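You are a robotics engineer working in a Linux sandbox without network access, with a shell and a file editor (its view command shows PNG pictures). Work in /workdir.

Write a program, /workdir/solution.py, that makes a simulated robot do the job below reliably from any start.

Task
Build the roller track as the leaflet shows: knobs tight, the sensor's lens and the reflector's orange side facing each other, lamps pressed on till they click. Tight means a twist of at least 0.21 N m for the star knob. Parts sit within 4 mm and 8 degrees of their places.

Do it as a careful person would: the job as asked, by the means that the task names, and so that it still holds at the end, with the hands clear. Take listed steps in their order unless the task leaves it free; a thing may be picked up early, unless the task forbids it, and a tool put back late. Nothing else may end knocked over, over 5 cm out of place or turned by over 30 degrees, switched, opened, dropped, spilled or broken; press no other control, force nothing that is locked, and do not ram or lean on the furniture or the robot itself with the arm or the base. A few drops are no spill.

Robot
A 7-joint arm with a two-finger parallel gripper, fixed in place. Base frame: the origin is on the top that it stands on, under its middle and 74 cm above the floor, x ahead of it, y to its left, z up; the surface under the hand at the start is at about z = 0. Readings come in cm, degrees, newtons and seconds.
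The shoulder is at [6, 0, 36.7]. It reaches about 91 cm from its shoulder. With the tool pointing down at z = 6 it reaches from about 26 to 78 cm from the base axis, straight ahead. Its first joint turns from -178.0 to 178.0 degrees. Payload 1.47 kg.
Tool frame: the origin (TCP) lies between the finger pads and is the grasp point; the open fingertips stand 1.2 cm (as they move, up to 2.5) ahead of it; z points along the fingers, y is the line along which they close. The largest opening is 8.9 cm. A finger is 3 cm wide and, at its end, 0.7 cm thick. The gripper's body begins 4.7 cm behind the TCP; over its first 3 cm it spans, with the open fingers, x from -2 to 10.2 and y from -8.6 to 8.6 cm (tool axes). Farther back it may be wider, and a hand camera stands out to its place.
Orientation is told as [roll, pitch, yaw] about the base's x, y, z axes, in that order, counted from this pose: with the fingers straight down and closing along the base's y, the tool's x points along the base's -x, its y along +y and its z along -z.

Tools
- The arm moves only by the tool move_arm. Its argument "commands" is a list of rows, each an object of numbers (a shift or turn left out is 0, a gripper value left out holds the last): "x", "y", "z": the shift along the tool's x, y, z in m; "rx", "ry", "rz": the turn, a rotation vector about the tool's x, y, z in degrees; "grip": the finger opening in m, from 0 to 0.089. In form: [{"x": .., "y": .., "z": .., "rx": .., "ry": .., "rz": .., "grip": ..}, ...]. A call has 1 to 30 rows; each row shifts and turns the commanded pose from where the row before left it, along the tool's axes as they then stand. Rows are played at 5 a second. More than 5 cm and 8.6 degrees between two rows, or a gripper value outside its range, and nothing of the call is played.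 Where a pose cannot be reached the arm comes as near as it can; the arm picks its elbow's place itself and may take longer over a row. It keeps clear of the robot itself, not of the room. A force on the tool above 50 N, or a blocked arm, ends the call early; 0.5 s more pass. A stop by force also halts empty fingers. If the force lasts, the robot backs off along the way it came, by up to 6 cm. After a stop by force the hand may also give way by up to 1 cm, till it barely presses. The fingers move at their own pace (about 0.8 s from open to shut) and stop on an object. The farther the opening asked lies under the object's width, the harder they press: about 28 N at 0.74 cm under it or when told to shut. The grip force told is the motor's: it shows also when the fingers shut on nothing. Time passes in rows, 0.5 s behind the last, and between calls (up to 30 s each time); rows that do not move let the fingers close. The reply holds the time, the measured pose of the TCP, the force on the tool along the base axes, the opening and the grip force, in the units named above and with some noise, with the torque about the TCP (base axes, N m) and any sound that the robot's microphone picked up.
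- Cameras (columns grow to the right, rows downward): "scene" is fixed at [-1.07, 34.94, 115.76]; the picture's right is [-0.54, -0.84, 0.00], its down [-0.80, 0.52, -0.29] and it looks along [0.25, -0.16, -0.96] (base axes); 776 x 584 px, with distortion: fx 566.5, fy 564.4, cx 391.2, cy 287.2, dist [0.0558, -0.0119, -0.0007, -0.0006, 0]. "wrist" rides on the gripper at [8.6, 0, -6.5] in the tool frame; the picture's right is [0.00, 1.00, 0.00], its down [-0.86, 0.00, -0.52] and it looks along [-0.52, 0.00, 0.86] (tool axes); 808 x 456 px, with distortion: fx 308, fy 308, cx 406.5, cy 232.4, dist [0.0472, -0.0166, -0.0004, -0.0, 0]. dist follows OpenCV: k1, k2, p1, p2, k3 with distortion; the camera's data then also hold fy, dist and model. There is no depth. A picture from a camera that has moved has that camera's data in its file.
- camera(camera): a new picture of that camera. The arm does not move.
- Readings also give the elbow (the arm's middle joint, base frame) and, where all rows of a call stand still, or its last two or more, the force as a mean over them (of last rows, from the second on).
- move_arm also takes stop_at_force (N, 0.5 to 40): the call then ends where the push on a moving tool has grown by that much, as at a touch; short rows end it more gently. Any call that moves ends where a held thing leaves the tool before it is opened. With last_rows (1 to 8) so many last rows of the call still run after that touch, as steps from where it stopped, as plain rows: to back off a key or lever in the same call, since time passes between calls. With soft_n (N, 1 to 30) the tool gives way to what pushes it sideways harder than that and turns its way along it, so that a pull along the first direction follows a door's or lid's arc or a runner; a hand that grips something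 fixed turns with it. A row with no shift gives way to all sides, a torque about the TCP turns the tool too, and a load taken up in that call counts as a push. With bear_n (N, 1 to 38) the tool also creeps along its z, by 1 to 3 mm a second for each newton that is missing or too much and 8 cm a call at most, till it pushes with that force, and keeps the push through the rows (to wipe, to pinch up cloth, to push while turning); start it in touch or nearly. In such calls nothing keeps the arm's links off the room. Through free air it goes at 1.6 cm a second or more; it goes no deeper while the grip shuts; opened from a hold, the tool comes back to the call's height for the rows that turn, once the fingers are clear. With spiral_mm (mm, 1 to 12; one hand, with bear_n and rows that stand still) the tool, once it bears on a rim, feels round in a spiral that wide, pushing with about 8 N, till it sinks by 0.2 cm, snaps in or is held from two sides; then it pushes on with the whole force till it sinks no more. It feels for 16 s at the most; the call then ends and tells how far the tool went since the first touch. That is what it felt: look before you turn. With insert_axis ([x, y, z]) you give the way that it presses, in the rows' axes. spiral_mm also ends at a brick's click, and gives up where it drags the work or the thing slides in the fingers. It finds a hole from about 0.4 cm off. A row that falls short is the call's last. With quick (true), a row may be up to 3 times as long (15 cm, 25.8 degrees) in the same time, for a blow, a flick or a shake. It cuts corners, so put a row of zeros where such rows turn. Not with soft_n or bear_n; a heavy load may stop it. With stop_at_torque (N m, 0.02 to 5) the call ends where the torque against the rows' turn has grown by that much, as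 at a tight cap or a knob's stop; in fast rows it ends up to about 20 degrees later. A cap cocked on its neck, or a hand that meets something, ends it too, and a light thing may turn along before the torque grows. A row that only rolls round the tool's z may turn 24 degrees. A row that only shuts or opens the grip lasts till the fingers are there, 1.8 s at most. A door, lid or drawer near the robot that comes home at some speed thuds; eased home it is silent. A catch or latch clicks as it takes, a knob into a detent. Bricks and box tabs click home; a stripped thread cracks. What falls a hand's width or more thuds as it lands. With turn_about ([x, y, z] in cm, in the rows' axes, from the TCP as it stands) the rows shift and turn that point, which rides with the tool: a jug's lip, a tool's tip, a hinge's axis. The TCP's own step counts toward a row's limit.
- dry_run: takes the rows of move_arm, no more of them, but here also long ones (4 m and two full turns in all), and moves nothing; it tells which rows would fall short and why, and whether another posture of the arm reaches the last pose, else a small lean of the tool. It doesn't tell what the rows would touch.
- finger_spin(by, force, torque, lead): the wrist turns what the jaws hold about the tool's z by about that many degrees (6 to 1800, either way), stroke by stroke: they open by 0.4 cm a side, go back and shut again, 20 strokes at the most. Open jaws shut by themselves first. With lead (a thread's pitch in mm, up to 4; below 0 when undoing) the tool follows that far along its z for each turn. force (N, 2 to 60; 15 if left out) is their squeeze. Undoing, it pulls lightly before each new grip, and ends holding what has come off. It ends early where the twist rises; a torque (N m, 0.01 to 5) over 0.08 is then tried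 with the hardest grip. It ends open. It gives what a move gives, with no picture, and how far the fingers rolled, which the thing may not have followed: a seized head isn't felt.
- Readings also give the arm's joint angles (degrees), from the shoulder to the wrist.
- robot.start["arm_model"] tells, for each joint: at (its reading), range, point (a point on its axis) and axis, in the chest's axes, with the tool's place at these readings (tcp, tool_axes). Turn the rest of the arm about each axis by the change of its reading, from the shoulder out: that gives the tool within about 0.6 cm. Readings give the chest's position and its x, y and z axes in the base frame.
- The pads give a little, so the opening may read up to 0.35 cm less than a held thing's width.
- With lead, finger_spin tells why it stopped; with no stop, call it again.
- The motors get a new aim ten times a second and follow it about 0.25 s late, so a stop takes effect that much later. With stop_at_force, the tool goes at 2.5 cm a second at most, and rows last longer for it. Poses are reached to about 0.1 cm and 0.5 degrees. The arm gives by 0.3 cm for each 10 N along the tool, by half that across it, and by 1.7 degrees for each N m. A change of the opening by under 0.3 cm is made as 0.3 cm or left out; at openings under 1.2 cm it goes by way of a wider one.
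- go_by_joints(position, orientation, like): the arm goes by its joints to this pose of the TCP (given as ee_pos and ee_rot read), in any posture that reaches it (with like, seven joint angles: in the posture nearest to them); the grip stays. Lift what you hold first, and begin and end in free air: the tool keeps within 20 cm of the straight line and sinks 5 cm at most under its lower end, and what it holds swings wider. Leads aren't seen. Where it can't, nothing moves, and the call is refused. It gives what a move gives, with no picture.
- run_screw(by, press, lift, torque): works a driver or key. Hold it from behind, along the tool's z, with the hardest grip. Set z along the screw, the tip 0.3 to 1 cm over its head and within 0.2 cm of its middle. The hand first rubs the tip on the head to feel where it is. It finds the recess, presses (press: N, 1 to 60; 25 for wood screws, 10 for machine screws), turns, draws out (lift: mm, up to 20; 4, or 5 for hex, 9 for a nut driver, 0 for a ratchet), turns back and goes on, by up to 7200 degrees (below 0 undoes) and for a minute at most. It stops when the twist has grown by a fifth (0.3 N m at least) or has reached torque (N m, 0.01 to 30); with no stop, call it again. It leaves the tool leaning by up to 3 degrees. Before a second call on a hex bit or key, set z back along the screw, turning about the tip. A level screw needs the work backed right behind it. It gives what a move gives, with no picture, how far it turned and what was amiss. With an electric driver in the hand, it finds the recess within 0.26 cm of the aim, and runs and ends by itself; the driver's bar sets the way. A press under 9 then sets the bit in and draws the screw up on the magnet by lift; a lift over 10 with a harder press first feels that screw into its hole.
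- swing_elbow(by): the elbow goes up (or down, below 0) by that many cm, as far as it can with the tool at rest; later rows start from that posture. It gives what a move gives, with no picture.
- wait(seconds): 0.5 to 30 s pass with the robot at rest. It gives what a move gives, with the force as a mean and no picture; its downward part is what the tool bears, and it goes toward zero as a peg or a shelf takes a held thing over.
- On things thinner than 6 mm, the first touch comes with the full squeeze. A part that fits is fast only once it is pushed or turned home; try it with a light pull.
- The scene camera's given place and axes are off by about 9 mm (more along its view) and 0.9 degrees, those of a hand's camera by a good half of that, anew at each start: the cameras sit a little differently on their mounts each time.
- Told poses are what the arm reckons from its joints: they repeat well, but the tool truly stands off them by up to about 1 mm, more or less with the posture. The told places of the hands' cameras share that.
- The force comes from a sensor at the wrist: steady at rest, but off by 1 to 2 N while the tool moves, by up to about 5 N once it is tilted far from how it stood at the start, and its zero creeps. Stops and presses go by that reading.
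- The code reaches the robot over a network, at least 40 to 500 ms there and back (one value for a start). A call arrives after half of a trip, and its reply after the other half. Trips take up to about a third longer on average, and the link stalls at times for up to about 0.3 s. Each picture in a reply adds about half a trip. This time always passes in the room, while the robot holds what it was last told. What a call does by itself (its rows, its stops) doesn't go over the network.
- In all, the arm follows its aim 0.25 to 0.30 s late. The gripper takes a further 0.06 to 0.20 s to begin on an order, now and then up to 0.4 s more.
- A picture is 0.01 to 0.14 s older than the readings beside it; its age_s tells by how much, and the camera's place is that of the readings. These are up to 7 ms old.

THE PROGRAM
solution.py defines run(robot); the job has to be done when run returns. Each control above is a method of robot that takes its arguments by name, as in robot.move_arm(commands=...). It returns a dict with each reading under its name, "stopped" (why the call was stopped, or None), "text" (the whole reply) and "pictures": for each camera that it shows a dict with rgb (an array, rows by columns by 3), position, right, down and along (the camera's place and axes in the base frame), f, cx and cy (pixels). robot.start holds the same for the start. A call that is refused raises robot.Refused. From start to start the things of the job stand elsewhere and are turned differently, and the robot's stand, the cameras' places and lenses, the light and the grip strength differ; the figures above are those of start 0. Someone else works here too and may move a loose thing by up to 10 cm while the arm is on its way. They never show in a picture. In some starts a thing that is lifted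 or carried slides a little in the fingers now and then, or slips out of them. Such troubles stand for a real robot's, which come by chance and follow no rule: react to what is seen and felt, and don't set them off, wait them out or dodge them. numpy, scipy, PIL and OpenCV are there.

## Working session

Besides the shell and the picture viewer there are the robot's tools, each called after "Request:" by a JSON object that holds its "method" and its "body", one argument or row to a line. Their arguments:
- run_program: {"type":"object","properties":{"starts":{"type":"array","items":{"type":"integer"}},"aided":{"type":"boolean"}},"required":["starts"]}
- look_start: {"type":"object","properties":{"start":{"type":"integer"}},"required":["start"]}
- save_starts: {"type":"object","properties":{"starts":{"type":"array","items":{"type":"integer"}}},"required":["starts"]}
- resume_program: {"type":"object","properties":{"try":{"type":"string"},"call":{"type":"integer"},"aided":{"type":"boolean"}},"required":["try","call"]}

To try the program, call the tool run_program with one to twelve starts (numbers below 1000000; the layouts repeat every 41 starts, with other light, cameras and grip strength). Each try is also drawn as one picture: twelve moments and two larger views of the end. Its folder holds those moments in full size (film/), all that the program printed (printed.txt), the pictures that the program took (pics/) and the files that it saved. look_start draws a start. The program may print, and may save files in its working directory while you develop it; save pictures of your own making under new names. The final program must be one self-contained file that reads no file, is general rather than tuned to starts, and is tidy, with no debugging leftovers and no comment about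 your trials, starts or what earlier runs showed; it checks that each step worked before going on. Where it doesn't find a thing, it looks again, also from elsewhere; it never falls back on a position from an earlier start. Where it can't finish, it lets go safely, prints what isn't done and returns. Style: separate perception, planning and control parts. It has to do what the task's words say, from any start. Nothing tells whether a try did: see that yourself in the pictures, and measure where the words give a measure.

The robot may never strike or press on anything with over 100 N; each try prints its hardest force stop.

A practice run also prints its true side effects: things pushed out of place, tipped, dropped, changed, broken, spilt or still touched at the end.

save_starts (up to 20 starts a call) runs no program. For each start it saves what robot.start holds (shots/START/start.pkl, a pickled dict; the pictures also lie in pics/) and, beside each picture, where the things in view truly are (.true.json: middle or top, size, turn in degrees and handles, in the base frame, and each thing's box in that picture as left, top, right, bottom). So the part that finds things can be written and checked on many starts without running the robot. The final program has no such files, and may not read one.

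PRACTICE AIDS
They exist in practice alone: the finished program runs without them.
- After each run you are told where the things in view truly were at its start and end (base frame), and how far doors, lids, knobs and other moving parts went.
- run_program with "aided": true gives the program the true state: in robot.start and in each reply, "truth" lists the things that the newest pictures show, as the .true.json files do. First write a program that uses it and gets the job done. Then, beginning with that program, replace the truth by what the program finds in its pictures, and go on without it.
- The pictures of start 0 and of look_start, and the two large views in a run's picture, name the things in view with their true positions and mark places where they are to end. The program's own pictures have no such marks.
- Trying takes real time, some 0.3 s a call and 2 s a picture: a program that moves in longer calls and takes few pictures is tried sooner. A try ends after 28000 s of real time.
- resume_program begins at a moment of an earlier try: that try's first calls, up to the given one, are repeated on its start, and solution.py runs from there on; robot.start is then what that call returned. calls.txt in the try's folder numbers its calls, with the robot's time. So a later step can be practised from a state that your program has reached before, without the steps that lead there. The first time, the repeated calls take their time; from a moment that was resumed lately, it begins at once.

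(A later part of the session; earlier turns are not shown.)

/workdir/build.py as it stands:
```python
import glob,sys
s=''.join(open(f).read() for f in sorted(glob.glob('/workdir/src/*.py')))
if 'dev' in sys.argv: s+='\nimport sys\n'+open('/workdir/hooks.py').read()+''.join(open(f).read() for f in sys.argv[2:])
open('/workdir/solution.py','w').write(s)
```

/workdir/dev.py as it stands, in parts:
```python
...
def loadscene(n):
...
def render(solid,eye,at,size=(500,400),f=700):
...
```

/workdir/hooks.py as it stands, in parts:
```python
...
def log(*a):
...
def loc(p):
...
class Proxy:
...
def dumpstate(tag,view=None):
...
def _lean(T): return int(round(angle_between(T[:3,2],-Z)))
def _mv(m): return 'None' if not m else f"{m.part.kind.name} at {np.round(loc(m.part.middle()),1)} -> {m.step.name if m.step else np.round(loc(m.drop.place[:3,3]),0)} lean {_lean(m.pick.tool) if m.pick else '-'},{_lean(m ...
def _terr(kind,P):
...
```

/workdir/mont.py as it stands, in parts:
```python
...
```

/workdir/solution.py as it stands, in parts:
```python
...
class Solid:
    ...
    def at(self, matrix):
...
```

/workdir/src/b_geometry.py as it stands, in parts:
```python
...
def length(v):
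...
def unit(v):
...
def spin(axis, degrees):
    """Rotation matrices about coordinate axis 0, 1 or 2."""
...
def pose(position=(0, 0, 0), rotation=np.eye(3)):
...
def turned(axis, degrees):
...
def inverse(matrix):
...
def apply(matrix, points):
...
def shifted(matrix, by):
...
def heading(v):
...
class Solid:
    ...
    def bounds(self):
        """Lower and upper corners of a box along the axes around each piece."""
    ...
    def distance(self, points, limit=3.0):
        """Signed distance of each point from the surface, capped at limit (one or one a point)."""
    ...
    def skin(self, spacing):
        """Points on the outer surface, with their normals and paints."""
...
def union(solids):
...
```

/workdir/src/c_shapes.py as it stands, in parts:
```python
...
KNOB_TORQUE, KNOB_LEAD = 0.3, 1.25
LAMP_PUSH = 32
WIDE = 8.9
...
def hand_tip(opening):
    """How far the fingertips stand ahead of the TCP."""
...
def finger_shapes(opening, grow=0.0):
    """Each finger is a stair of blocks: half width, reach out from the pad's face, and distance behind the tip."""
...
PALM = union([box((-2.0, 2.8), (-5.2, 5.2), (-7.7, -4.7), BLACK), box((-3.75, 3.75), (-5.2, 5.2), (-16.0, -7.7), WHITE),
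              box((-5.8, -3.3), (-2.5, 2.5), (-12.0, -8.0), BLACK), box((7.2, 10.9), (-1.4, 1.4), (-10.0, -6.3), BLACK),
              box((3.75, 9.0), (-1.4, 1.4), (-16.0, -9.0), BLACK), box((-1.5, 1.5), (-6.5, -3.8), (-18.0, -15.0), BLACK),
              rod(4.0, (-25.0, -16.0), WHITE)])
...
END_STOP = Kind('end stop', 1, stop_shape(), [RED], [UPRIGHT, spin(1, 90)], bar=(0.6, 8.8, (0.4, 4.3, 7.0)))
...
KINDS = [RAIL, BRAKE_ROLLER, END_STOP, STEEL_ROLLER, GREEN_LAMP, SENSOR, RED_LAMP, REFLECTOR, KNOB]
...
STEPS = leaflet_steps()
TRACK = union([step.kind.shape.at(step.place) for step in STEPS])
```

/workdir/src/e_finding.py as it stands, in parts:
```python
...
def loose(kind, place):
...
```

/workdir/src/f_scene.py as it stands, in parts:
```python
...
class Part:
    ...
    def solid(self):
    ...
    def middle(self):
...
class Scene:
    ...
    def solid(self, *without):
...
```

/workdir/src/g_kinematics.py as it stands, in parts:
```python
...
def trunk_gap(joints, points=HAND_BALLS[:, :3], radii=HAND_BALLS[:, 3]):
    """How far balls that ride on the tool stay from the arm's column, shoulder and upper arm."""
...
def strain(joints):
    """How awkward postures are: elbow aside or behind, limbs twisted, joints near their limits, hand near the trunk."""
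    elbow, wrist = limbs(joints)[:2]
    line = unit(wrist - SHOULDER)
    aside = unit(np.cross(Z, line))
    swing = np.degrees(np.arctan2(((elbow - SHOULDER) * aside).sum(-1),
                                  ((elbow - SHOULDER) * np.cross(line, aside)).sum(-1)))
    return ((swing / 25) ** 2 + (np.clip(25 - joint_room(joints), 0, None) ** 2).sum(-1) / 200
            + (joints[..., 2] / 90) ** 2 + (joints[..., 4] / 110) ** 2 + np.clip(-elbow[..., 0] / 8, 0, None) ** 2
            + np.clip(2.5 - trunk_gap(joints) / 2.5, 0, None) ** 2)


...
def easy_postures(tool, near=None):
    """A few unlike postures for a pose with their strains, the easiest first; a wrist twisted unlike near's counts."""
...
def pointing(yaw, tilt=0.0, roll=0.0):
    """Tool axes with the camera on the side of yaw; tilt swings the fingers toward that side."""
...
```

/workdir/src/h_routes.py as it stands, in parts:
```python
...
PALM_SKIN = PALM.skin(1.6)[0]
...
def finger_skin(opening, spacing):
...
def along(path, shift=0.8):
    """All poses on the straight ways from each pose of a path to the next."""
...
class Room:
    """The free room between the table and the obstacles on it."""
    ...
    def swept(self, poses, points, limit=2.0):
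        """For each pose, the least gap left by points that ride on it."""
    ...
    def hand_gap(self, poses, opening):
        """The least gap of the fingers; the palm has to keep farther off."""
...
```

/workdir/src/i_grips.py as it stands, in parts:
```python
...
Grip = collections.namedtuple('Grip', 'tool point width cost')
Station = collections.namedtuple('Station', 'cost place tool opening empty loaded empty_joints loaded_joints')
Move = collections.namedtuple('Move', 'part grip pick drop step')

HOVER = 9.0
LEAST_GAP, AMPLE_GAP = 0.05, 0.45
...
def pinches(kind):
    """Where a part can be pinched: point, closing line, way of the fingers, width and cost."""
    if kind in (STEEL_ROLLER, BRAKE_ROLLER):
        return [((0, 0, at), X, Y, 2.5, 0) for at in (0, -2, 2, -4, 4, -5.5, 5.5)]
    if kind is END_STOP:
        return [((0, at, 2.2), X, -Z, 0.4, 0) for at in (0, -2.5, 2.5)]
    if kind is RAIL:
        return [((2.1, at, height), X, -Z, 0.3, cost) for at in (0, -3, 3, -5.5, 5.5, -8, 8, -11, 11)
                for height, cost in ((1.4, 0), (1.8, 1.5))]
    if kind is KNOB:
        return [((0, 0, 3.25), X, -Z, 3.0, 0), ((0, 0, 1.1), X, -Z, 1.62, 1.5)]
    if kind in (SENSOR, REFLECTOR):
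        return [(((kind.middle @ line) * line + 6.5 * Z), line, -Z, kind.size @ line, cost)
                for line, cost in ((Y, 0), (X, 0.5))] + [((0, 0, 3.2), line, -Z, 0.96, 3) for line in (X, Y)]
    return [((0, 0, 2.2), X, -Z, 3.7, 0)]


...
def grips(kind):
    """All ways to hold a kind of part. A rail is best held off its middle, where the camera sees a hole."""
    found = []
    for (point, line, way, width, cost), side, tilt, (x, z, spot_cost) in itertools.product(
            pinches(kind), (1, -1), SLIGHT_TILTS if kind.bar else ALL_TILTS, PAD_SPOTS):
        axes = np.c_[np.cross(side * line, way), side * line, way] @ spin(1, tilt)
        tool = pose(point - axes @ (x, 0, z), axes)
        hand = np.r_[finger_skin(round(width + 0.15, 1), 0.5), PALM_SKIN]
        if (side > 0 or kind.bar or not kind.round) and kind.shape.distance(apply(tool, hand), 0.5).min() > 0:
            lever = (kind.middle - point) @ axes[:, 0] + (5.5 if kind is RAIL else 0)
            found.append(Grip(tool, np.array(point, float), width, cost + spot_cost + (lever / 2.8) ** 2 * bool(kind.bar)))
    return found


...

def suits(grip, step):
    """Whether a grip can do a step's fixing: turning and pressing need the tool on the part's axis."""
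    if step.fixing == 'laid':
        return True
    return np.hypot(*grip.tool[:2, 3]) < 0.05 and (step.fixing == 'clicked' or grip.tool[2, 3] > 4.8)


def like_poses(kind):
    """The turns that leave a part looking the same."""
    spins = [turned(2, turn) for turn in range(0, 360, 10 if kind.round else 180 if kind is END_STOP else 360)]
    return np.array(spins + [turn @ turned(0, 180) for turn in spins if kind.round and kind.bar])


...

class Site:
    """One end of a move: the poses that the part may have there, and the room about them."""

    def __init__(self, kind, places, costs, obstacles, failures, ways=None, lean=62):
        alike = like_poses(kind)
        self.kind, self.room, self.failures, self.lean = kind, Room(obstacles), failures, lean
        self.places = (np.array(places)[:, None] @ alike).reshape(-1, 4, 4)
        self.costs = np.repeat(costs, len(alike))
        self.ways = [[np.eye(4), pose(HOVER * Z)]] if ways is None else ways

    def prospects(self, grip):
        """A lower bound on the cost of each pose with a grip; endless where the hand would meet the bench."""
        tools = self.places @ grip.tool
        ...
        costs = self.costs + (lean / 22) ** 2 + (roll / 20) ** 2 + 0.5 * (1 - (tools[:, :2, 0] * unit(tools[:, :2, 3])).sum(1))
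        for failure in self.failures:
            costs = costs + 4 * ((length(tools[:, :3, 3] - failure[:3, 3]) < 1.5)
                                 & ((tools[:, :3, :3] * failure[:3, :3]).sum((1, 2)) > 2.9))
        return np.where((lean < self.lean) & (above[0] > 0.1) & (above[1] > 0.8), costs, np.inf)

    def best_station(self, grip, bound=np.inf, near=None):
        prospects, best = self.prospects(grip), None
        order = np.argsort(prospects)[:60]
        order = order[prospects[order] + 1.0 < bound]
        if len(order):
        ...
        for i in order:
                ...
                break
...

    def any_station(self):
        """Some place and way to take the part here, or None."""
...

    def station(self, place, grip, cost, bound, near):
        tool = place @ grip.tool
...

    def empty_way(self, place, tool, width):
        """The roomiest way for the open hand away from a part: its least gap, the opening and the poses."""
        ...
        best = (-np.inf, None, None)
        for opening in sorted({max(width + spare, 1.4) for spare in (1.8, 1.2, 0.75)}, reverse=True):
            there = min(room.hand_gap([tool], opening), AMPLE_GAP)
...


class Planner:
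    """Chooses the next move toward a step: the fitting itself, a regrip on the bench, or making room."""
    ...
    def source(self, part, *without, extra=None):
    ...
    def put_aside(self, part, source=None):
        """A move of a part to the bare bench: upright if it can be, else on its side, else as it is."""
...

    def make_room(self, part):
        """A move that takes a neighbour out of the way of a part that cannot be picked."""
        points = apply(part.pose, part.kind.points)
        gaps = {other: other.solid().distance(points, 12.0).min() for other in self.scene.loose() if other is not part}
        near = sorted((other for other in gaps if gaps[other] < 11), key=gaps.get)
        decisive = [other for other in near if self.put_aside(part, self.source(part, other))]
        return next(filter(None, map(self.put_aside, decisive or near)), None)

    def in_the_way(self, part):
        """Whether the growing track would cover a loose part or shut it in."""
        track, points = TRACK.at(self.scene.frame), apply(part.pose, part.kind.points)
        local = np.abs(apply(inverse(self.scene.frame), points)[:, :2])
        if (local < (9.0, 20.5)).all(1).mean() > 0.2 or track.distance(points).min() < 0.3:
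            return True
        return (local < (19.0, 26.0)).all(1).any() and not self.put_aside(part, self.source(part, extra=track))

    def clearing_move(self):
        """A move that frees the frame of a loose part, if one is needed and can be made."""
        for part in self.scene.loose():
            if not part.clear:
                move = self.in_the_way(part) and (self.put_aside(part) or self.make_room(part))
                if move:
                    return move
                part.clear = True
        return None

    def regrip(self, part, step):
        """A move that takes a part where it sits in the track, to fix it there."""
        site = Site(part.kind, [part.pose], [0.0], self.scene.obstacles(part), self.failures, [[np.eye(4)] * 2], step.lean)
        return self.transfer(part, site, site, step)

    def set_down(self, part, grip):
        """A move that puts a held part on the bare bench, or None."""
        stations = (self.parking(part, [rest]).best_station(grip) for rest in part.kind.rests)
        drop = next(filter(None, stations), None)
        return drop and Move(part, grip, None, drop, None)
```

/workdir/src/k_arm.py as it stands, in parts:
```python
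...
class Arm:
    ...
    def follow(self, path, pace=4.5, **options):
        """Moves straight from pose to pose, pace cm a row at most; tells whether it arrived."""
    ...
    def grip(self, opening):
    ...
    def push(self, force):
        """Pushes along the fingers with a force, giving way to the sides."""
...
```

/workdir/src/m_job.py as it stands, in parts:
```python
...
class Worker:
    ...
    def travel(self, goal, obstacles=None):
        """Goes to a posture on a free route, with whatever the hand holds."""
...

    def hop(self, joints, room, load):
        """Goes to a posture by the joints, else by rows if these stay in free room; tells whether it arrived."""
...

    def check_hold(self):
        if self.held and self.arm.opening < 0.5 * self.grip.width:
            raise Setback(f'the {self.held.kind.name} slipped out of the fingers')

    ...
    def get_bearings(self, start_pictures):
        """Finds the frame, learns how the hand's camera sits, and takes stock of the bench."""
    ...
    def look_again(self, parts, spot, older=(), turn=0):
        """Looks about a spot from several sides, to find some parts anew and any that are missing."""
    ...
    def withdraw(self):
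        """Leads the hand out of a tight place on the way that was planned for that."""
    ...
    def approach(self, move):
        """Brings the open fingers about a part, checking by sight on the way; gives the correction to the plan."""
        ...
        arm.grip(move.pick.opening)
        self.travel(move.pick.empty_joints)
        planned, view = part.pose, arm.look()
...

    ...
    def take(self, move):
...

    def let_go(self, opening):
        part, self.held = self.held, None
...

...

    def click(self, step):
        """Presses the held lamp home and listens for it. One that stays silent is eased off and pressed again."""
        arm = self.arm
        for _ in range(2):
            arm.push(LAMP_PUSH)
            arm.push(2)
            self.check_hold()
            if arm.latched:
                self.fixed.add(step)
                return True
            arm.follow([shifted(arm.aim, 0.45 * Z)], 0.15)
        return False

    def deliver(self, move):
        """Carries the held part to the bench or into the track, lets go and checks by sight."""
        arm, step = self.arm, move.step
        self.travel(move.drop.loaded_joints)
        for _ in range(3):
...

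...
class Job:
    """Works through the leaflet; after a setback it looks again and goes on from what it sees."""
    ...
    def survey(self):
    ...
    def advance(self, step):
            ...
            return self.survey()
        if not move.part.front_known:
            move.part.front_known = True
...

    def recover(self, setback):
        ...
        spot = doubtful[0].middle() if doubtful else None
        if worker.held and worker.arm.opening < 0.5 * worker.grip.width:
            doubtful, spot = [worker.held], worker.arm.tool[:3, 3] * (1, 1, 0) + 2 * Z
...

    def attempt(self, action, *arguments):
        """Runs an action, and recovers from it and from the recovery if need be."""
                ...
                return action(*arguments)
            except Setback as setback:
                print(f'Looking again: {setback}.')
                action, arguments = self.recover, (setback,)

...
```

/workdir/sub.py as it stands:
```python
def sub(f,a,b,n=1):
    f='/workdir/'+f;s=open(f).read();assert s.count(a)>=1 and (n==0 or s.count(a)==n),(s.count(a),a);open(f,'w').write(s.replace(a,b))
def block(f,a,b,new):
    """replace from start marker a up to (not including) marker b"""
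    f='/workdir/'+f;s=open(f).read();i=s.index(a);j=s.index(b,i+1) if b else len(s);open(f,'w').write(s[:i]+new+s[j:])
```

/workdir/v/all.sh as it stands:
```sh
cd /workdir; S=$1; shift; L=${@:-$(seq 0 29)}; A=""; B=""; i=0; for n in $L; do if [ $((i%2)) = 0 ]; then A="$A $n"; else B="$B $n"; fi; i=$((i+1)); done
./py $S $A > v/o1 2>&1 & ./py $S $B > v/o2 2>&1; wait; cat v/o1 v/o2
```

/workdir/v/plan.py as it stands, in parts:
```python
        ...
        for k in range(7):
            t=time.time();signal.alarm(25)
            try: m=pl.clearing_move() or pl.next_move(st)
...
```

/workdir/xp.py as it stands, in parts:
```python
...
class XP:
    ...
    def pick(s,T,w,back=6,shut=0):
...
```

```bash
cd /workdir; cat > /tmp/e1.py <<'EOF'
import sys; sys.path.insert(0,'/workdir')
from sub import *
block('src/m_job.py','    def click(self, step):','    def deliver(self, move):','''    def click(self, step):
        """Presses the held lamp home and listens for it. One that stays silent is eased off and pressed harder."""
        arm = self.arm
        for force in LAMP_PUSHES:
            arm.push(force)
            self.check_hold()
            if arm.latched:
                self.fixed.add(step)
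                return True
            arm.push(2)
            arm.follow([shifted(arm.aim, 0.45 * Z)], 0.15)
        return False

''')
sub('src/c_shapes.py','LAMP_PUSH = 32','LAMP_PUSHES = (28, 36)')
sub('src/m_job.py','''    def hop(self, joints, room, load):''','''    def travel_to(self, station, joints):
        """Goes to where the work at a station begins; a station that is not reached is shunned from then on."""
        try:
            self.travel(joints)
        except Setback as setback:
            if not setback.doubtful and not self.has_lost_hold():
                self.planner.failures.append(station.tool)
            raise

    def hop(self, joints, room, load):''')
sub('src/m_job.py','if not setback.doubtful and not self.has_lost_hold():','if not self.has_lost_hold():')
sub('src/m_job.py','except Setback as setback:\n            if not self.has_lost','except Setback:\n            if not self.has_lost')
sub('src/m_job.py','''    def check_hold(self):
        if self.held and self.arm.opening < 0.5 * self.grip.width:
''','''    def has_lost_hold(self):
        return self.held and self.arm.opening < 0.5 * self.grip.width

    def check_hold(self):
        if self.has_lost_hold():
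''')
sub('src/m_job.py','if worker.held and worker.arm.opening < 0.5 * worker.grip.width:','if worker.has_lost_hold():')
sub('src/m_job.py','self.travel(move.pick.empty_joints)','self.travel_to(move.pick, move.pick.empty_joints)')
sub('src/m_job.py','self.travel(move.drop.loaded_joints)','self.travel_to(move.drop, move.drop.loaded_joints)')
sub('src/g_kinematics.py','''            + np.clip(2.5 - trunk_gap(joints) / 2.5, 0, None) ** 2)''','''            + np.clip(2.5 - trunk_gap(joints) / 2.5, 0, None) ** 2 + np.clip(np.abs(joints[..., 2]) / 6 - 18, 0, None) ** 2)''')
EOF
python3 /tmp/e1.py; cat v/pick.py; cat py; cat > v/show.py <<'EOF'
from dev import *
ims=[]
for a in sys.argv[1:]:
    n,name=a.split(':');sc=loadscene(n);pl=Planner(sc)
    for p in sc.loose():
        if p.kind.name.startswith(name) and not pl.source(p).any_station():
            m=p.middle();print(n,p.kind.name,m,apply(inverse(sc.frame),m),p.pose[:3,2])
            so=sc.solid()
            ims+=[render(so,m+(-1,0,60),m,(420,360),700),render(so,m+unit(np.r_[-m[1],m[0]-6,0])*35+(0,0,35),m,(420,360),700)]
rows=[np.hstack(ims[i:i+4]+[np.zeros_like(ims[0])]*(4-len(ims[i:i+4]))) for i in range(0,len(ims),4)]
cv2.imwrite('v/a.png',np.vstack(rows))
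EOF
timeout 500 ./py v/show.py 6:star 27:steel 27:brake 28:sensor 19:brake 4:s 4:b 4:r 4:g
```

```text
from dev import *
for n in sys.argv[1:]:
    sc=loadscene(n);pl=Planner(sc);out=[];t0=time.time()
    for p in sc.parts:
        t=time.time();src=pl.source(p);s=src.any_station()
        if not s:
            alone=Site(p.kind,[p.pose],[0.],sc.obstacles(*sc.parts),[],ways_out(p.kind,p.pose,Room(sc.obstacles(*sc.parts)))).any_station()
            out.append(f"{p.kind.name[:6]}{apply(inverse(sc.frame),p.middle()).round().astype(int)}{'' if src.ways else ' noway'}{' (by parts)' if alone else ' FURNITURE'} {time.time()-t:.0f}s")
    print(n,' | '.join(out),f'{time.time()-t0:.0f}s',flush=True)
#!/bin/bash
cd /workdir; PYTHONPATH=$PYTHONPATH:/workdir OMP_NUM_THREADS=1 OPENBLAS_NUM_THREADS=1 exec python3 "$@"
6 star knob [39.12 -4.69  1.78] [  6.63 -18.8    1.78] [-0.03  1.    0.  ]
27 steel roller [50.69 17.66  1.25] [18.18  8.55  1.25] [ 0.01 -1.    0.  ]
28 sensor [ 17.38 -12.08   0.97] [-15.22 -21.1    0.97] [-1.   -0.09 -0.01]
19 brake roller [54.81 45.8   1.25] [22.43 36.75  1.26] [ 0.11  0.99 -0.  ]
4 star knob [ 20.07 -32.4    1.48] [  4.54 -17.71   1.47] [ 0.45 -0.89 -0.  ]
```

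View /workdir/v/a.png

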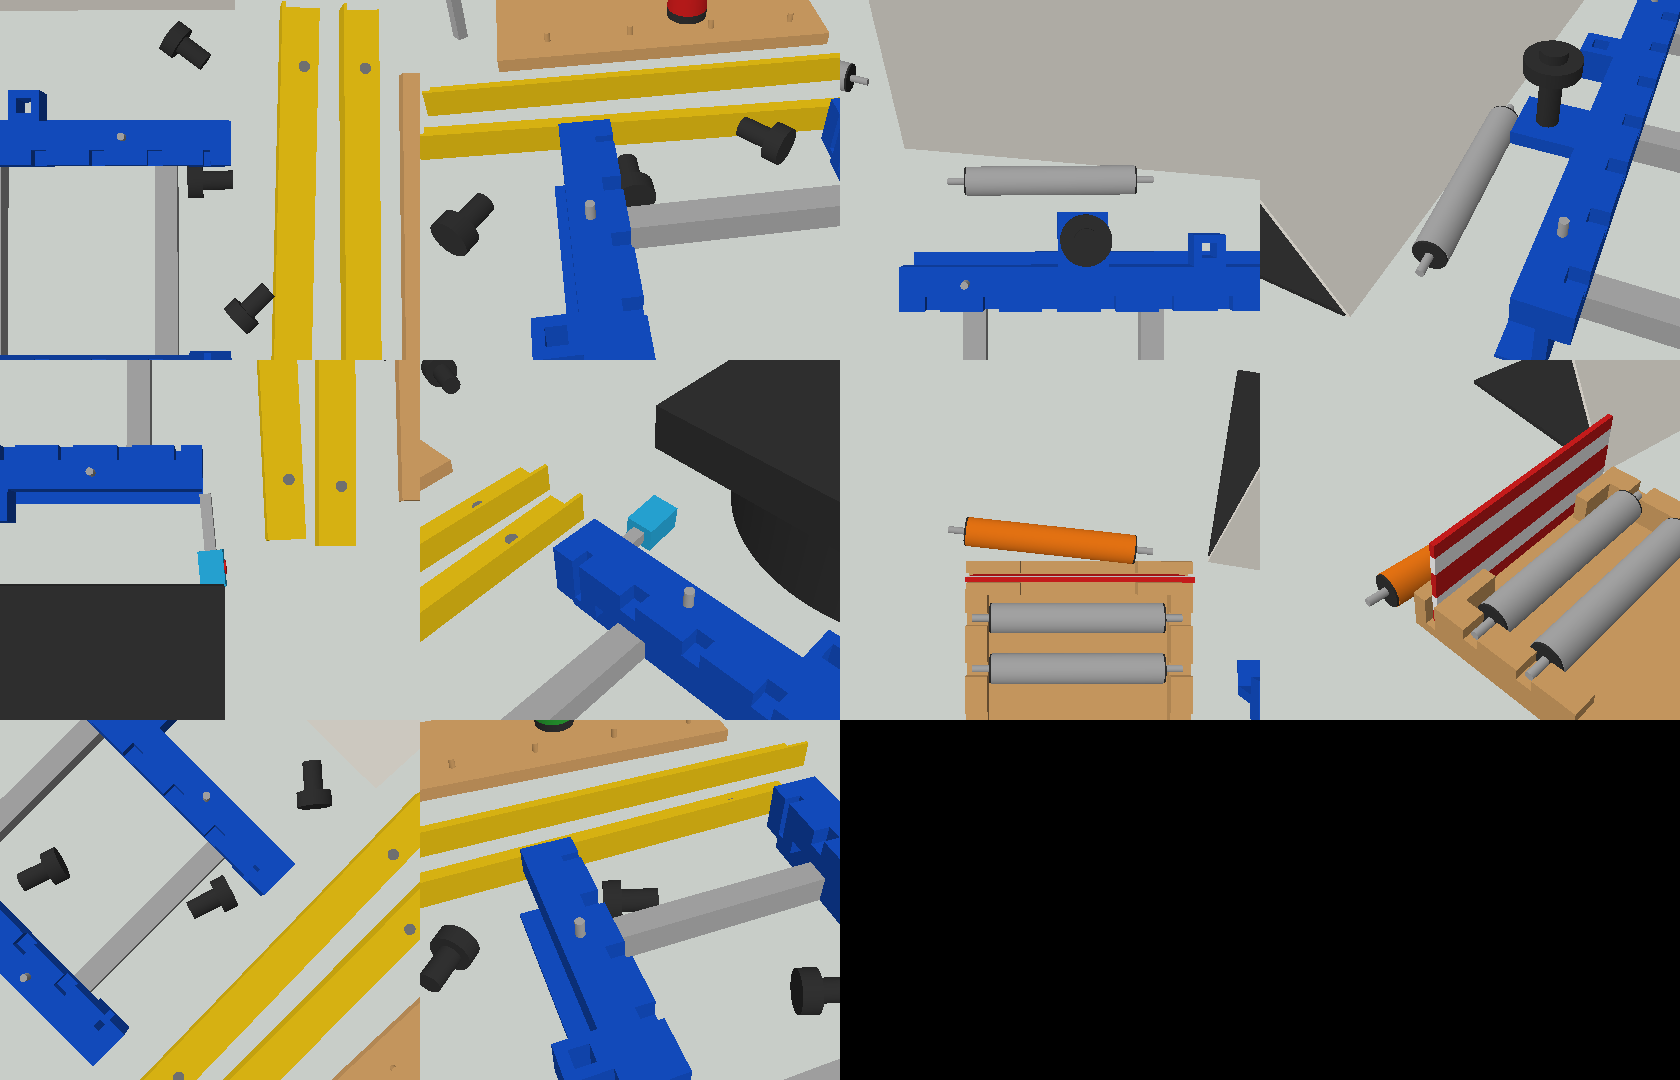

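```bash
cd /workdir; cat > /tmp/e2.py <<'EOF'
import sys; sys.path.insert(0,'/workdir')
from sub import *
sub('src/i_grips.py',"""        for opening in sorted({max(width + spare, 1.4) for spare in (1.8, 1.2, 0.75)}, reverse=True):""",
"""        for opening in sorted({max(width + spare, 1.4) for spare in (1.8, 1.2, 0.75)}, reverse=True) if width else [0.0]:""")
sub('src/i_grips.py','''class Site:
''','''def prods(part, way):
    """Ways to hold the shut fingers just behind a part that is to be pushed in a direction."""
    solid, found = part.solid(), []
    foot, top = solid.bounds[0][:, 2].min(), solid.bounds[1][:, 2].max()
    backs = np.arange(0, part.kind.size.max() / 2 + 5, 0.15)
    for raised, yaw, tilt, roll in itertools.product((0, 1), range(0, 360, 45), (0, -20, 20, -40, 40), (0, -20, 20)):
        axes = pointing(heading(way) + yaw, tilt, roll)
        tips = finger_shapes(0.0)[:4].skin(1.0)[0] @ axes.T
        origin = (part.middle() - (hand_tip(0) - 0.4) * axes[:, 2]) * (1, 1, 0)
        origin[2] = (min(top - 0.6, foot + 2.4) if raised else foot + 0.4) - tips[:, 2].min()
        close = np.nonzero(solid.distance(origin - backs[:, None, None] * way + tips, 0.7).min(1) < 0.55)[0]
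        if len(close):
            tool = inverse(part.pose) @ pose(origin - (backs[close[-1]] + 0.15) * way, axes)
            found.append(Grip(tool, None, 0.0, 2 * raised + (0.5, 2, 0, 2)[yaw // 45 % 4] + (tilt / 22) ** 2 + (roll / 20) ** 2))
    return sorted(found, key=lambda grip: grip.cost)


class Site:
''')
block('src/i_grips.py','    def make_room(self, part):','    def clearing_move(self):','''    def make_room(self, part):
        """A move toward a part that cannot be picked: a neighbour is taken away, or the part is pushed."""
        points = apply(part.pose, part.kind.points)
        gaps = {other: other.solid().distance(points, 12.0).min() for other in self.scene.loose()
                if other is not part and other.kind is not END_STOP}
        near = sorted((other for other in gaps if gaps[other] < 11), key=gaps.get)
        hemmed = near and self.source(part, *near).any_station()
        decisive = (other for other in near if hemmed and self.source(part, other).any_station())
        moves = itertools.chain(map(self.put_aside, decisive), map(self.shove, [part]), map(self.put_aside, near))
        return next(filter(None, moves), None)

    def shove(self, part):
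        """A push with the shut fingers to where a part can be picked, else to where it has most room; or None."""
        kind, obstacles = part.kind, self.scene.obstacles(part)
        room, points = Room(obstacles), apply(part.pose, kind.points)
        slack = min(room.gaps(points).min(), 0) - 0.45
        lengthwise = heading(part.pose[:3, kind.size.argmax()])
        options = []
        for turn in range(0, 360, 90 if kind.bar else 30):
            way = spin(2, lengthwise + turn) @ X
            gaps = room.swept([pose(far * way) for far in np.arange(0.5, 10.1, 0.5)], points)
            free = 0.5 * np.append(gaps > slack, False).argmin()
            grips_ = prods(part, way) if free >= 1.5 else []
            for far in {min(far, free) for far in (3, 6, 10)}:
                back = pose((far - 0.2) * way)
                motion = [np.eye(4), pose((far + 0.6) * way), back, shifted(back, HOVER * Z)]
                site = Site(kind, [part.pose], [0.0], obstacles, self.failures, [motion])
                stations = ((grip, site.station(part.pose, grip, grip.cost + site.shunned(part.pose @ grip.tool)))
                            for grip in grips_)
                found = min(itertools.islice((pair for pair in stations if pair[1]), 4), key=lambda pair: pair[1].cost,
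                            default=None)
                if found:
                    place = shifted(part.pose, far * way)
                    spare = obstacles.distance(apply(place, kind.points[::5]) + 4 * Z, 6.0).mean()
                    options.append((found[1].cost / 4 + far / 10 - spare, Shove(part, *found, place)))
        moves = [move for _, move in sorted(options, key=lambda option: option[0])]
        return next((move for move in moves[:10] if self.source(Part(kind, move.place, 0), part).any_station()),
                    moves[0] if moves else None)

    def in_the_way(self, part):
        """Whether the growing track would cover a loose part or shut it in."""
        track, points = track_before(part.kind).at(self.scene.frame), apply(part.pose, part.kind.points)
        local = np.abs(apply(inverse(self.scene.frame), points)[:, :2])
        if (local < (9.0, 20.5)).all(1).mean() > 0.2 or TRACK.at(self.scene.frame).distance(points).min() < 0.3:
            return True
        return (local < (19.0, 26.0)).all(1).any() and not self.source(part, *self.scene.loose(), extra=track).any_station()

''')
sub('src/i_grips.py',"Move = collections.namedtuple('Move', 'part grip pick drop step')\n","Move = collections.namedtuple('Move', 'part grip pick drop step')\nShove = collections.namedtuple('Shove', 'part grip pick place')\n")
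sub('src/i_grips.py','''        for failure in self.failures:
            costs = costs + 4 * ((length(tools[:, :3, 3] - failure[:3, 3]) < 1.5)
                                 & ((tools[:, :3, :3] * failure[:3, :3]).sum((1, 2)) > 2.9))
        return np.where((lean < self.lean) & (above[0] > 0.1) & (above[1] > 0.8), costs, np.inf)
''','''        return np.where((lean < self.lean) & (above[0] > 0.1) & (above[1] > 0.8), costs + self.shunned(tools), np.inf)

    def shunned(self, tools):
        """The added cost of poses like those at which something has failed."""
        return sum(4 * ((length(tools[..., :3, 3] - failure[:3, 3]) < 1.5)
                        & ((tools[..., :3, :3] * failure[:3, :3]).sum((-1, -2)) > 2.9)) for failure in self.failures)
''')
sub('src/i_grips.py','def station(self, place, grip, cost, bound, near):','def station(self, place, grip, cost, bound=np.inf, near=None):')
sub('src/i_grips.py','''def suits(grip, step):''','''def track_before(kind):
    """What will have been fitted by the time that the last part of a kind is due."""
    last = max(i for i, step in enumerate(STEPS) if step.kind is kind)
    return union([step.kind.shape.at(step.place) for step in STEPS[:last]])


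def suits(grip, step):''')
sub('src/m_job.py','''    def let_go(self, opening):''','''    def shove(self, move):
        """Pushes a part along the bench with the shut fingers, and finds it anew."""
        arm, part, correction = self.arm, move.part, self.approach(move)
        end = correction @ move.pick.loaded[1]
        if not arm.follow([end], 0.3, stop_at_force=9):
            self.planner.failures.append(move.pick.tool)
        self.way_out = [shifted(correction @ tool, arm.aim[:3, 3] - end[:3, 3]) for tool in move.pick.loaded[2:]]
        self.withdraw()
        part.pose = correction @ move.place
        self.look_again([part], part.middle())

    def let_go(self, opening):''')
sub('src/m_job.py','''        if not move.part.front_known:''','''        if isinstance(move, Shove):
            return worker.shove(move)
        if not move.part.front_known:''')
sub('hooks.py',"def _mv(m): return 'None' if not m else f","def _mv(m): return 'None' if not m else f'SHOVE {m.part.kind.name} at {np.round(loc(m.part.middle()),1)} by {np.round(m.place[:3,3]-m.part.pose[:3,3],1)} lean {_lean(m.pick.tool)} cost {m.pick.cost:.1f}' if isinstance(m,Shove) else f")
EOF
python3 /tmp/e2.py; cat > v/shove.py <<'EOF'
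from dev import *
ims=[]
for a in sys.argv[1:]:
    n,name=a.split(':');sc=loadscene(n);pl=Planner(sc)
    for p in sc.loose():
        if p.kind.name.startswith(name) and not pl.source(p).any_station():
            t=time.time();mv=pl.shove(p);m=p.middle()
            print(n,p.kind.name,m,'t',round(time.time()-t),mv and (mv.place[:3,3]-p.pose[:3,3],round(mv.pick.cost,1),mv.pick.tool[:3,2],mv.pick.empty_joints.round(),bool(pl.source(Part(p.kind,mv.place,0),p).any_station())),flush=True)
            so=sc.solid()+((finger_shapes(0.)+PALM).at(mv.pick.tool) if mv else p.solid())
            ims+=[render(so,m+unit(np.r_[m[0]-6,m[1],0])*-20+(0,0,35),m+3*Z,(420,360),700),render(so,m+unit(np.r_[-m[1],m[0]-6,0])*35+(0,0,25),m+3*Z,(420,360),700)]
rows=[np.hstack(ims[i:i+4]+[np.zeros_like(ims[0])]*(4-len(ims[i:i+4]))) for i in range(0,len(ims),4)]
cv2.imwrite('v/a.png',np.vstack(rows))
EOF
timeout 550 ./py v/shove.py 6:star 27:steel 28:sensor 19:brake 4:star
```

```text
6 star knob [39.12 -4.69  1.78] t 41 (array([  0.31, -10.  ,   0.  ]), np.float64(5.3), array([ 0.34,  0.01, -0.94]), array([ 37.,  -3., -24., 158., 134.,  -7., -35.]), True)
27 steel roller [50.69 17.66  1.25] t 9 (array([ 0.03, -3.  ,  0.  ]), np.float64(0.0), array([-0., -0., -1.]), array([  32.,   29.,    0.,  115.,   -0.,   36., -148.]), False)
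28 sensor [ 17.38 -12.08   0.97] t 26 (array([-4.16, -9.09,  0.  ]), np.float64(6.0), array([-0.15,  0.44, -0.88]), array([-37.,  -2., -17., 159.,  10.,  50., -34.]), True)
19 brake roller [54.81 45.8   1.25] t 5 (array([-0.16, -1.49,  0.  ]), np.float64(1.5), array([ 0.34, -0.04, -0.94]), array([ 55.,  64.,   1.,  58., -24.,  51., -15.]), False)
4 star knob [ 20.07 -32.4    1.48] t 28 (array([-2.67, -1.36,  0.  ]), np.float64(4.1), array([-0.,  0., -1.]), array([-62.,   1.,  -1., 153.,   0.,  26.,   1.]), True)
```

```bash
cd /workdir; cat > v/dbg.py <<'EOF'
from dev import *
n,name=sys.argv[1].split(':');sc=loadscene(n);pl=Planner(sc)
for p in sc.loose():
    if p.kind.name.startswith(name) and not pl.source(p).any_station():
        s=pl.source(p);print(p.middle(),len(s.ways),s.room.gaps(apply(p.pose,p.kind.points)).min())
        rows=[]
        for g in grips(p.kind):
            pr=s.prospects(g)
            for i in np.argsort(pr)[:40]:
                if pr[i]<np.inf:
                    T=s.places[i]@g.tool;hg=s.room.hand_gap([T],g.width)
                    if hg>0.05: rows.append((pr[i]+g.cost,hg,T,g,i))
        print(len(rows));rows.sort(key=lambda r:r[0])
        for c,hg,T,g,i in rows[:12]:
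            e=s.empty_way(s.places[i],T,g.width)
            print(round(c,1),round(hg,2),T[:3,3],T[:3,2],g.point,len(easy_postures(T)),e[:2],[round(s.room.hand_gap(along([m@T for m in w]),g.width),2) for w in s.ways])
EOF
timeout 250 ./py v/dbg.py 27:steel & timeout 250 ./py v/dbg.py 19:brake > v/o1; wait; cat v/o1
```

```text
[50.69 17.66  1.25] 1 0.1245682506054536
0
[54.81 45.8   1.25] 1 0.12408802309202827
86
5.0 0.12 [55.67 46.91  3.27] [-0.34  0.04 -0.94] [0. 0. 0.] 0 (-inf, None) [np.float64(0.12)]
5.0 0.12 [55.67 46.91  3.27] [-0.34  0.04 -0.94] [0. 0. 0.] 0 (-inf, None) [np.float64(0.12)]
5.0 0.15 [55.41 44.53  3.27] [-0.34  0.04 -0.94] [0. 0. 0.] 0 (-inf, None) [np.float64(0.15)]
5.0 0.15 [55.41 44.53  3.27] [-0.34  0.04 -0.94] [0. 0. 0.] 0 (-inf, None) [np.float64(0.15)]
5.2 0.07 [55.69 46.44  3.46] [-0.31  0.24 -0.92] [0. 0. 0.] 3 (-inf, None) [np.float64(0.07)]
5.2 0.07 [55.69 46.44  3.46] [-0.31  0.24 -0.92] [0. 0. 0.] 3 (-inf, None) [np.float64(0.07)]
5.3 0.07 [55.53 44.99  3.46] [-0.36 -0.17 -0.92] [0. 0. 0.] 0 (np.float64(0.17819547604992392), 3.25) [np.float64(0.07)]
5.3 0.07 [55.53 44.99  3.46] [-0.36 -0.17 -0.92] [0. 0. 0.] 0 (np.float64(0.17819547604993102), 3.25) [np.float64(0.07)]
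5.5 0.13 [55.63 46.52  3.27] [-0.34  0.04 -0.94] [0. 0. 2.] 0 (-inf, None) [np.float64(0.13)]
5.5 0.13 [55.63 46.52  3.27] [-0.34  0.04 -0.94] [ 0.  0. -2.] 0 (-inf, None) [np.float64(0.13)]
5.5 0.15 [55.45 44.92  3.27] [-0.34  0.04 -0.94] [ 0.  0. -2.] 0 (-inf, None) [np.float64(0.15)]
5.5 0.15 [55.45 44.92  3.27] [-0.34  0.04 -0.94] [0. 0. 2.] 0 (-inf, None) [np.float64(0.15)]
```

```bash
cd /workdir; cat > v/dbg2.py <<'EOF'
from dev import *
sc=loadscene(27);pl=Planner(sc)
p=[p for p in sc.loose() if length(p.middle()-(50.69,17.66,1.25))<1][0]
print(sc.frame, sc.backdrop.centre[-2:], sc.backdrop.axes[-1])
ims=[]
for dy in (5.5,-5.5):
  for yaw in (90,-90):
    T=pose(p.middle()+(0,dy,1.0),pointing(yaw))
    f=apply(T,finger_skin(3.3,.5));pa=apply(T,PALM_SKIN);o=sc.obstacles(p)
    d=o.distance(f);e=o.distance(pa);print(dy,yaw,d.min(),f[d.argmin()],e.min(),pa[e.argmin()])
T=pose(p.middle()+(0,5.5,1.0),pointing(90));m=p.middle()
so=sc.solid()+(finger_shapes(3.3)+PALM).at(T)
ims=[render(so,m+(0,60,8),m+5*Z,(600,500),1200),render(so,m+(-20,0,60),m+5*Z,(600,500),900)]
cv2.imwrite('v/a.png',np.hstack(ims))
EOF
./py v/dbg2.py
```

```text
[[ 1.   -0.   -0.   32.53]
 [ 0.    1.   -0.    9.07]
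 [ 0.    0.    1.   -0.  ]
 [ 0.    0.    0.    1.  ]] [[59.3   8.78 13.3 ]
 [60.36  8.68  0.2 ]] [[ 1.    0.09  0.  ]
 [-0.09  1.   -0.  ]
 [-0.    0.    1.  ]]
5.5 90 -0.1478266816168526 [57.14 23.53  7.34] 0.5574758281602988 [55.89 21.16  6.95]
5.5 -90 -0.1478266816168526 [57.14 23.53  7.34] 0.4964195673021542 [55.89 20.36  6.95]
-5.5 90 -0.3205623068856542 [47.39 13.56  5.88] -0.14006476307710156 [55.89 11.76  6.95]
-5.5 -90 -0.3205623068856542 [47.39 13.56  5.88] -0.09887897606475379 [55.89 12.56  6.95]
```

View /workdir/v/a.png

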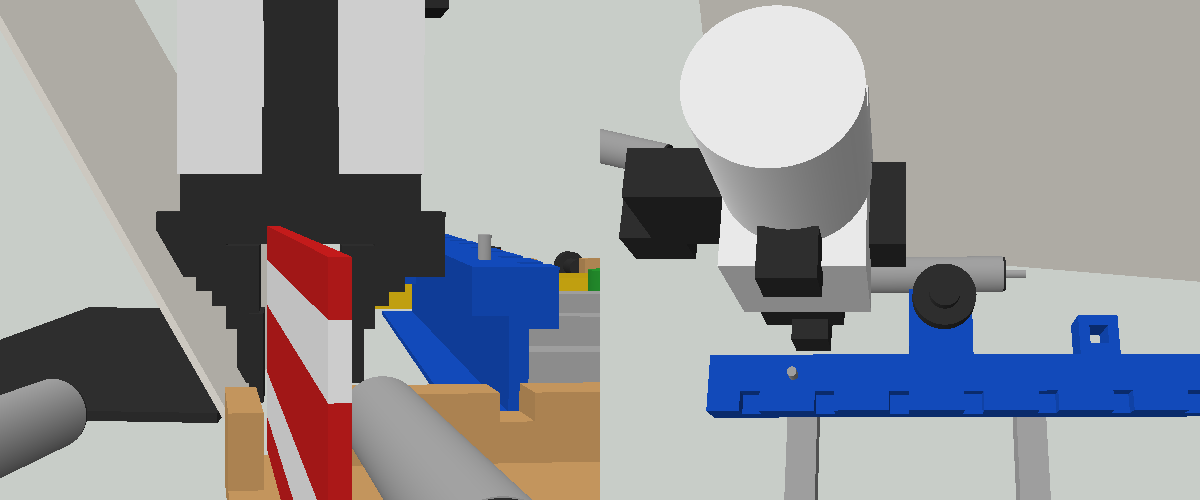

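```bash
cd /workdir; cat > /tmp/e3.py <<'EOF'
import sys; sys.path.insert(0,'/workdir')
from sub import *
sub('src/i_grips.py',"""    spins = [turned(2, turn) for turn in range(0, 360, 10 if kind.round else 180 if kind is END_STOP else 360)]
""","""    step = (4 if kind.bar else 10) if kind.round else 180 if kind is END_STOP else 360
    spins = [turned(2, turn) for turn in range(0, 360, step)]
""")
sub('src/i_grips.py',"for at in (0, -2, 2, -4, 4, -5.5, 5.5)]","for at in (0, -2, 2, -4, 4, -5.5, 5.5, -6.5, 6.5)]")
sub('src/i_grips.py',"return [((0, 0, 3.25), X, -Z, 3.0, 0), ((0, 0, 1.1), X, -Z, 1.62, 1.5)]","return [((0, 0, 3.25), X, -Z, 3.0, 0), ((0, 0, 1.1), X, -Z, 1.62, 1.5), ((0, 0, 1.93), Z, X, 3.87, 4)]")
sub('src/i_grips.py',"""        axes = np.c_[np.cross(side * line, way), side * line, way] @ spin(1, tilt)
""","""        if kind.round and not kind.bar and (tilt if line is Z else side < 0):
            continue
        axes = np.c_[np.cross(side * line, way), side * line, way] @ spin(1, tilt)
""")
sub('src/i_grips.py',"if (side > 0 or kind.bar or not kind.round) and kind.shape.distance","if kind.shape.distance")
sub('src/i_grips.py',"order = np.argsort(prospects)[:60]","order = np.argsort(prospects)[:70]")
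sub('src/i_grips.py',"for turn in range(0, 360, 90 if kind.bar else 30):","for turn in (0, -8, 8, 90, 172, 180, 188, 270) if kind.bar else range(0, 360, 30):")
EOF
python3 /tmp/e3.py; timeout 550 bash v/all.sh v/pick.py 6 27 28 19 4 11 17 21
```

```text
6 steel [24 38  2] (by parts) 8s | star k[  7 -19   2] noway FURNITURE 9s 23s
28 sensor[-15 -21   1] FURNITURE 1s 7s
4 star k[  5 -18   1] (by parts) 0s 4s
17 steel [ 9 33  2] (by parts) 11s 13s
27 steel [18  9  1] FURNITURE 3s 8s
19 steel [16 35  2] (by parts) 10s 13s
11 steel [16 35  2] (by parts) 11s 13s
21 steel [16 35  2] (by parts) 10s 14s
```

```bash
cd /workdir; timeout 250 ./py v/dbg.py 27:steel; cat > v/dbg2.py <<'EOF'
from dev import *
sc=loadscene(27);pl=Planner(sc)
p=[p for p in sc.loose() if length(p.middle()-(50.69,17.66,1.25))<1][0]
for roll in (-8,-4,0,4,8):
  for dy,yaw in ((6.5,90),(6.5,-90),(-6.5,90)):
    A=pointing(yaw,0,roll);T=pose(p.middle()+(0,dy,0)-A@(0,0,1.75),A)
    f=apply(T,finger_skin(3.3,.5));pa=apply(T,PALM_SKIN);o=sc.obstacles(p)
    d=o.distance(f);e=o.distance(pa);print(roll,dy,yaw,round(d.min(),2),f[d.argmin()],round(e.min(),2),pa[e.argmin()])
EOF
./py v/dbg2.py
```

```text
[50.69 17.66  1.25] 1 0.1245682506054536
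82
3.4 0.06 [50.46 21.24  3.12] [ 0.1  -0.21 -0.97] [0. 0. 4.] 3 (-inf, None) [np.float64(0.06)]
3.4 0.06 [50.46 21.24  3.12] [ 0.1  -0.21 -0.97] [ 0.  0. -4.] 3 (-inf, None) [np.float64(0.06)]
4.3 0.06 [50.47 21.28  3.09] [ 0.1  -0.21 -0.97] [0. 0. 2.] 3 (-inf, None) [np.float64(0.06)]
4.3 0.06 [50.47 21.28  3.09] [ 0.1  -0.21 -0.97] [ 0.  0. -2.] 3 (-inf, None) [np.float64(0.06)]
5.0 0.3 [50.45 23.96  2.99] [ 0.1   0.   -0.99] [0.  0.  5.5] 3 (-inf, None) [np.float64(0.3)]
5.0 0.3 [50.45 23.96  2.99] [ 0.1   0.   -0.99] [ 0.   0.  -5.5] 3 (-inf, None) [np.float64(0.3)]
5.1 0.23 [50.45 22.74  3.12] [ 0.1  -0.21 -0.97] [0.  0.  5.5] 3 (-inf, None) [np.float64(0.23)]
5.1 0.23 [50.45 22.74  3.12] [ 0.1  -0.21 -0.97] [ 0.   0.  -5.5] 3 (-inf, None) [np.float64(0.23)]
5.2 0.23 [50.42 19.48  3.69] [ 0.1  -0.42 -0.9 ] [0. 0. 2.] 3 (-inf, None) [np.float64(0.23)]
5.2 0.23 [50.42 19.48  3.69] [ 0.1  -0.42 -0.9 ] [ 0.  0. -2.] 3 (-inf, None) [np.float64(0.23)]
5.6 0.23 [50.42 19.48  3.69] [ 0.1  -0.42 -0.9 ] [0. 0. 2.] 3 (-inf, None) [np.float64(0.23)]
5.6 0.23 [50.42 19.48  3.69] [ 0.1  -0.42 -0.9 ] [ 0.  0. -2.] 3 (-inf, None) [np.float64(0.23)]
-8 6.5 90 -0.14 [53.53 24.64  0.95] -0.12 [56.74 22.16  6.91]
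-8 6.5 -90 -0.18 [43.62 23.06  5.21] 0.04 [48.01 14.5  10.25]
-8 -6.5 90 -0.16 [52.87 12.71  0.24] -0.13 [46.85 14.91 11.33]
-4 6.5 90 -0.14 [53.54 23.21  1.15] 0.44 [56.33 22.16  7.32]
-4 6.5 -90 -0.14 [56.78 24.53  6.59] 0.64 [48.65 14.5  10.41]
-4 -6.5 90 -0.15 [52.32 10.94  0.94] -0.26 [47.64 14.91 10.94]
0 6.5 90 -0.12 [57.14 25.26  7.12] 1.01 [55.89 22.16  7.7 ]
0 6.5 -90 -0.12 [57.14 25.26  7.12] 0.95 [55.89 21.36  7.7 ]
0 -6.5 90 -0.15 [57.14 12.26  9.05] -0.5 [46.97 14.91 10.7 ]
4 6.5 90 -0.14 [56.78 24.53  6.59] 1.58 [55.43 22.16  8.05]
4 6.5 -90 -0.14 [53.54 23.21  1.15] 0.38 [56.33 21.36  7.32]
4 -6.5 90 -0.15 [52.64  9.61  1.69] -0.26 [47.81 14.91 10.52]
8 6.5 90 -0.18 [43.62 23.06  5.21] 1.11 [44.64 22.16  6.91]
8 6.5 -90 -0.14 [53.53 24.64  0.95] -0.12 [56.74 21.36  6.91]
8 -6.5 90 -0.21 [43.62 10.06  5.21] -0.16 [45.5  14.91 11.46]
```

```bash
cd /workdir; timeout 550 ./py v/shove.py 27:steel 28:sensor 6:star & (timeout 500 ./py v/plan.py 19 4 11 > v/o1 2>&1); wait; cat v/o1
```

```text
27 steel roller [50.69 17.66  1.25] t 22 (array([0.39, 2.97, 0.  ]), np.float64(3.4), array([ 0.04,  0.34, -0.94]), array([  2.,  14.,  -1., 137.,  40.,  32.,  63.]), True)
28 sensor [ 17.38 -12.08   0.97] t 25 (array([-4.16, -9.09,  0.  ]), np.float64(6.0), array([-0.15,  0.44, -0.88]), array([-37.,  -2., -17., 159.,  10.,  50., -34.]), True)
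6 star knob [39.12 -4.69  1.78] t 40 (array([  0.31, -10.  ,   0.  ]), np.float64(5.3), array([ 0.34,  0.01, -0.94]), array([ 37.,  -3., -24., 158., 134.,  -7., -35.]), True)
19 stee_park[2,0 c1] brak_park[33,25 c17] sens_park[41,50 c12] 26 moves 28s
4 guid_park[0,0 c2] star_park[41,10 c17] stee>1[2,2 c3 7s] star_park[31,60 c16] 26 moves 29s
11  25 moves 37s
```

```bash
cd /workdir; ls probes; cat probes/stock.py; sed -i 's/signal.alarm(25)/signal.alarm(120)/' v/plan.py; nohup ./py v/plan.py $(seq 0 29) > v/plan_all.txt 2>&1 &
```

```text
p_hops.py
p_hops2.py
p_hops3.py
p_lamp.py
stock.py

def run(robot):
    np.set_printoptions(precision=2,suppress=True,linewidth=250)
    log('start')
    job=Job(Proxy(robot))
    try:
        job.worker.get_bearings(job.start_pictures)
        if any(map(job.worker.scene.missing, KINDS)): job.survey()
        dumpstate('advance')
    except Exception: log(_tb.format_exc());raise
```

```bash
cd /workdir; cat > probes/shove.py <<'EOF'

def run(robot):
    np.set_printoptions(precision=2,suppress=True,linewidth=250)
    log('start')
    job=Job(Proxy(robot))
    try:
        w=job.worker
        w.get_bearings(job.start_pictures)
        if any(map(w.scene.missing, KINDS)): job.survey()
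        dumpstate('advance')
        sc,pl=w.scene,w.planner
        bad=[p for p in sc.loose() if not pl.source(p,*sc.loose()).any_station()]
        log('bad',[(p.kind.name,loc(p.middle())) for p in bad])
        for p in bad[:1]:
            kind,spot=p.kind,p.middle()
            for k in range(4):
                p=min(sc.loose(kind),key=lambda q:length(q.middle()-spot));dumpstate('advance')
                m=pl.put_aside(p)
                if m:
                    job.attempt(lambda:(w.take(m),w.deliver(m)));break
                m=pl.shove(p)
                if not m: log('no shove');break
                spot=apply(m.place,kind.middle)
                job.attempt(w.shove,m)
    except Exception: log(_tb.format_exc());raise
EOF
python3 build.py dev probes/shove.py
```

```text
(no output)
```

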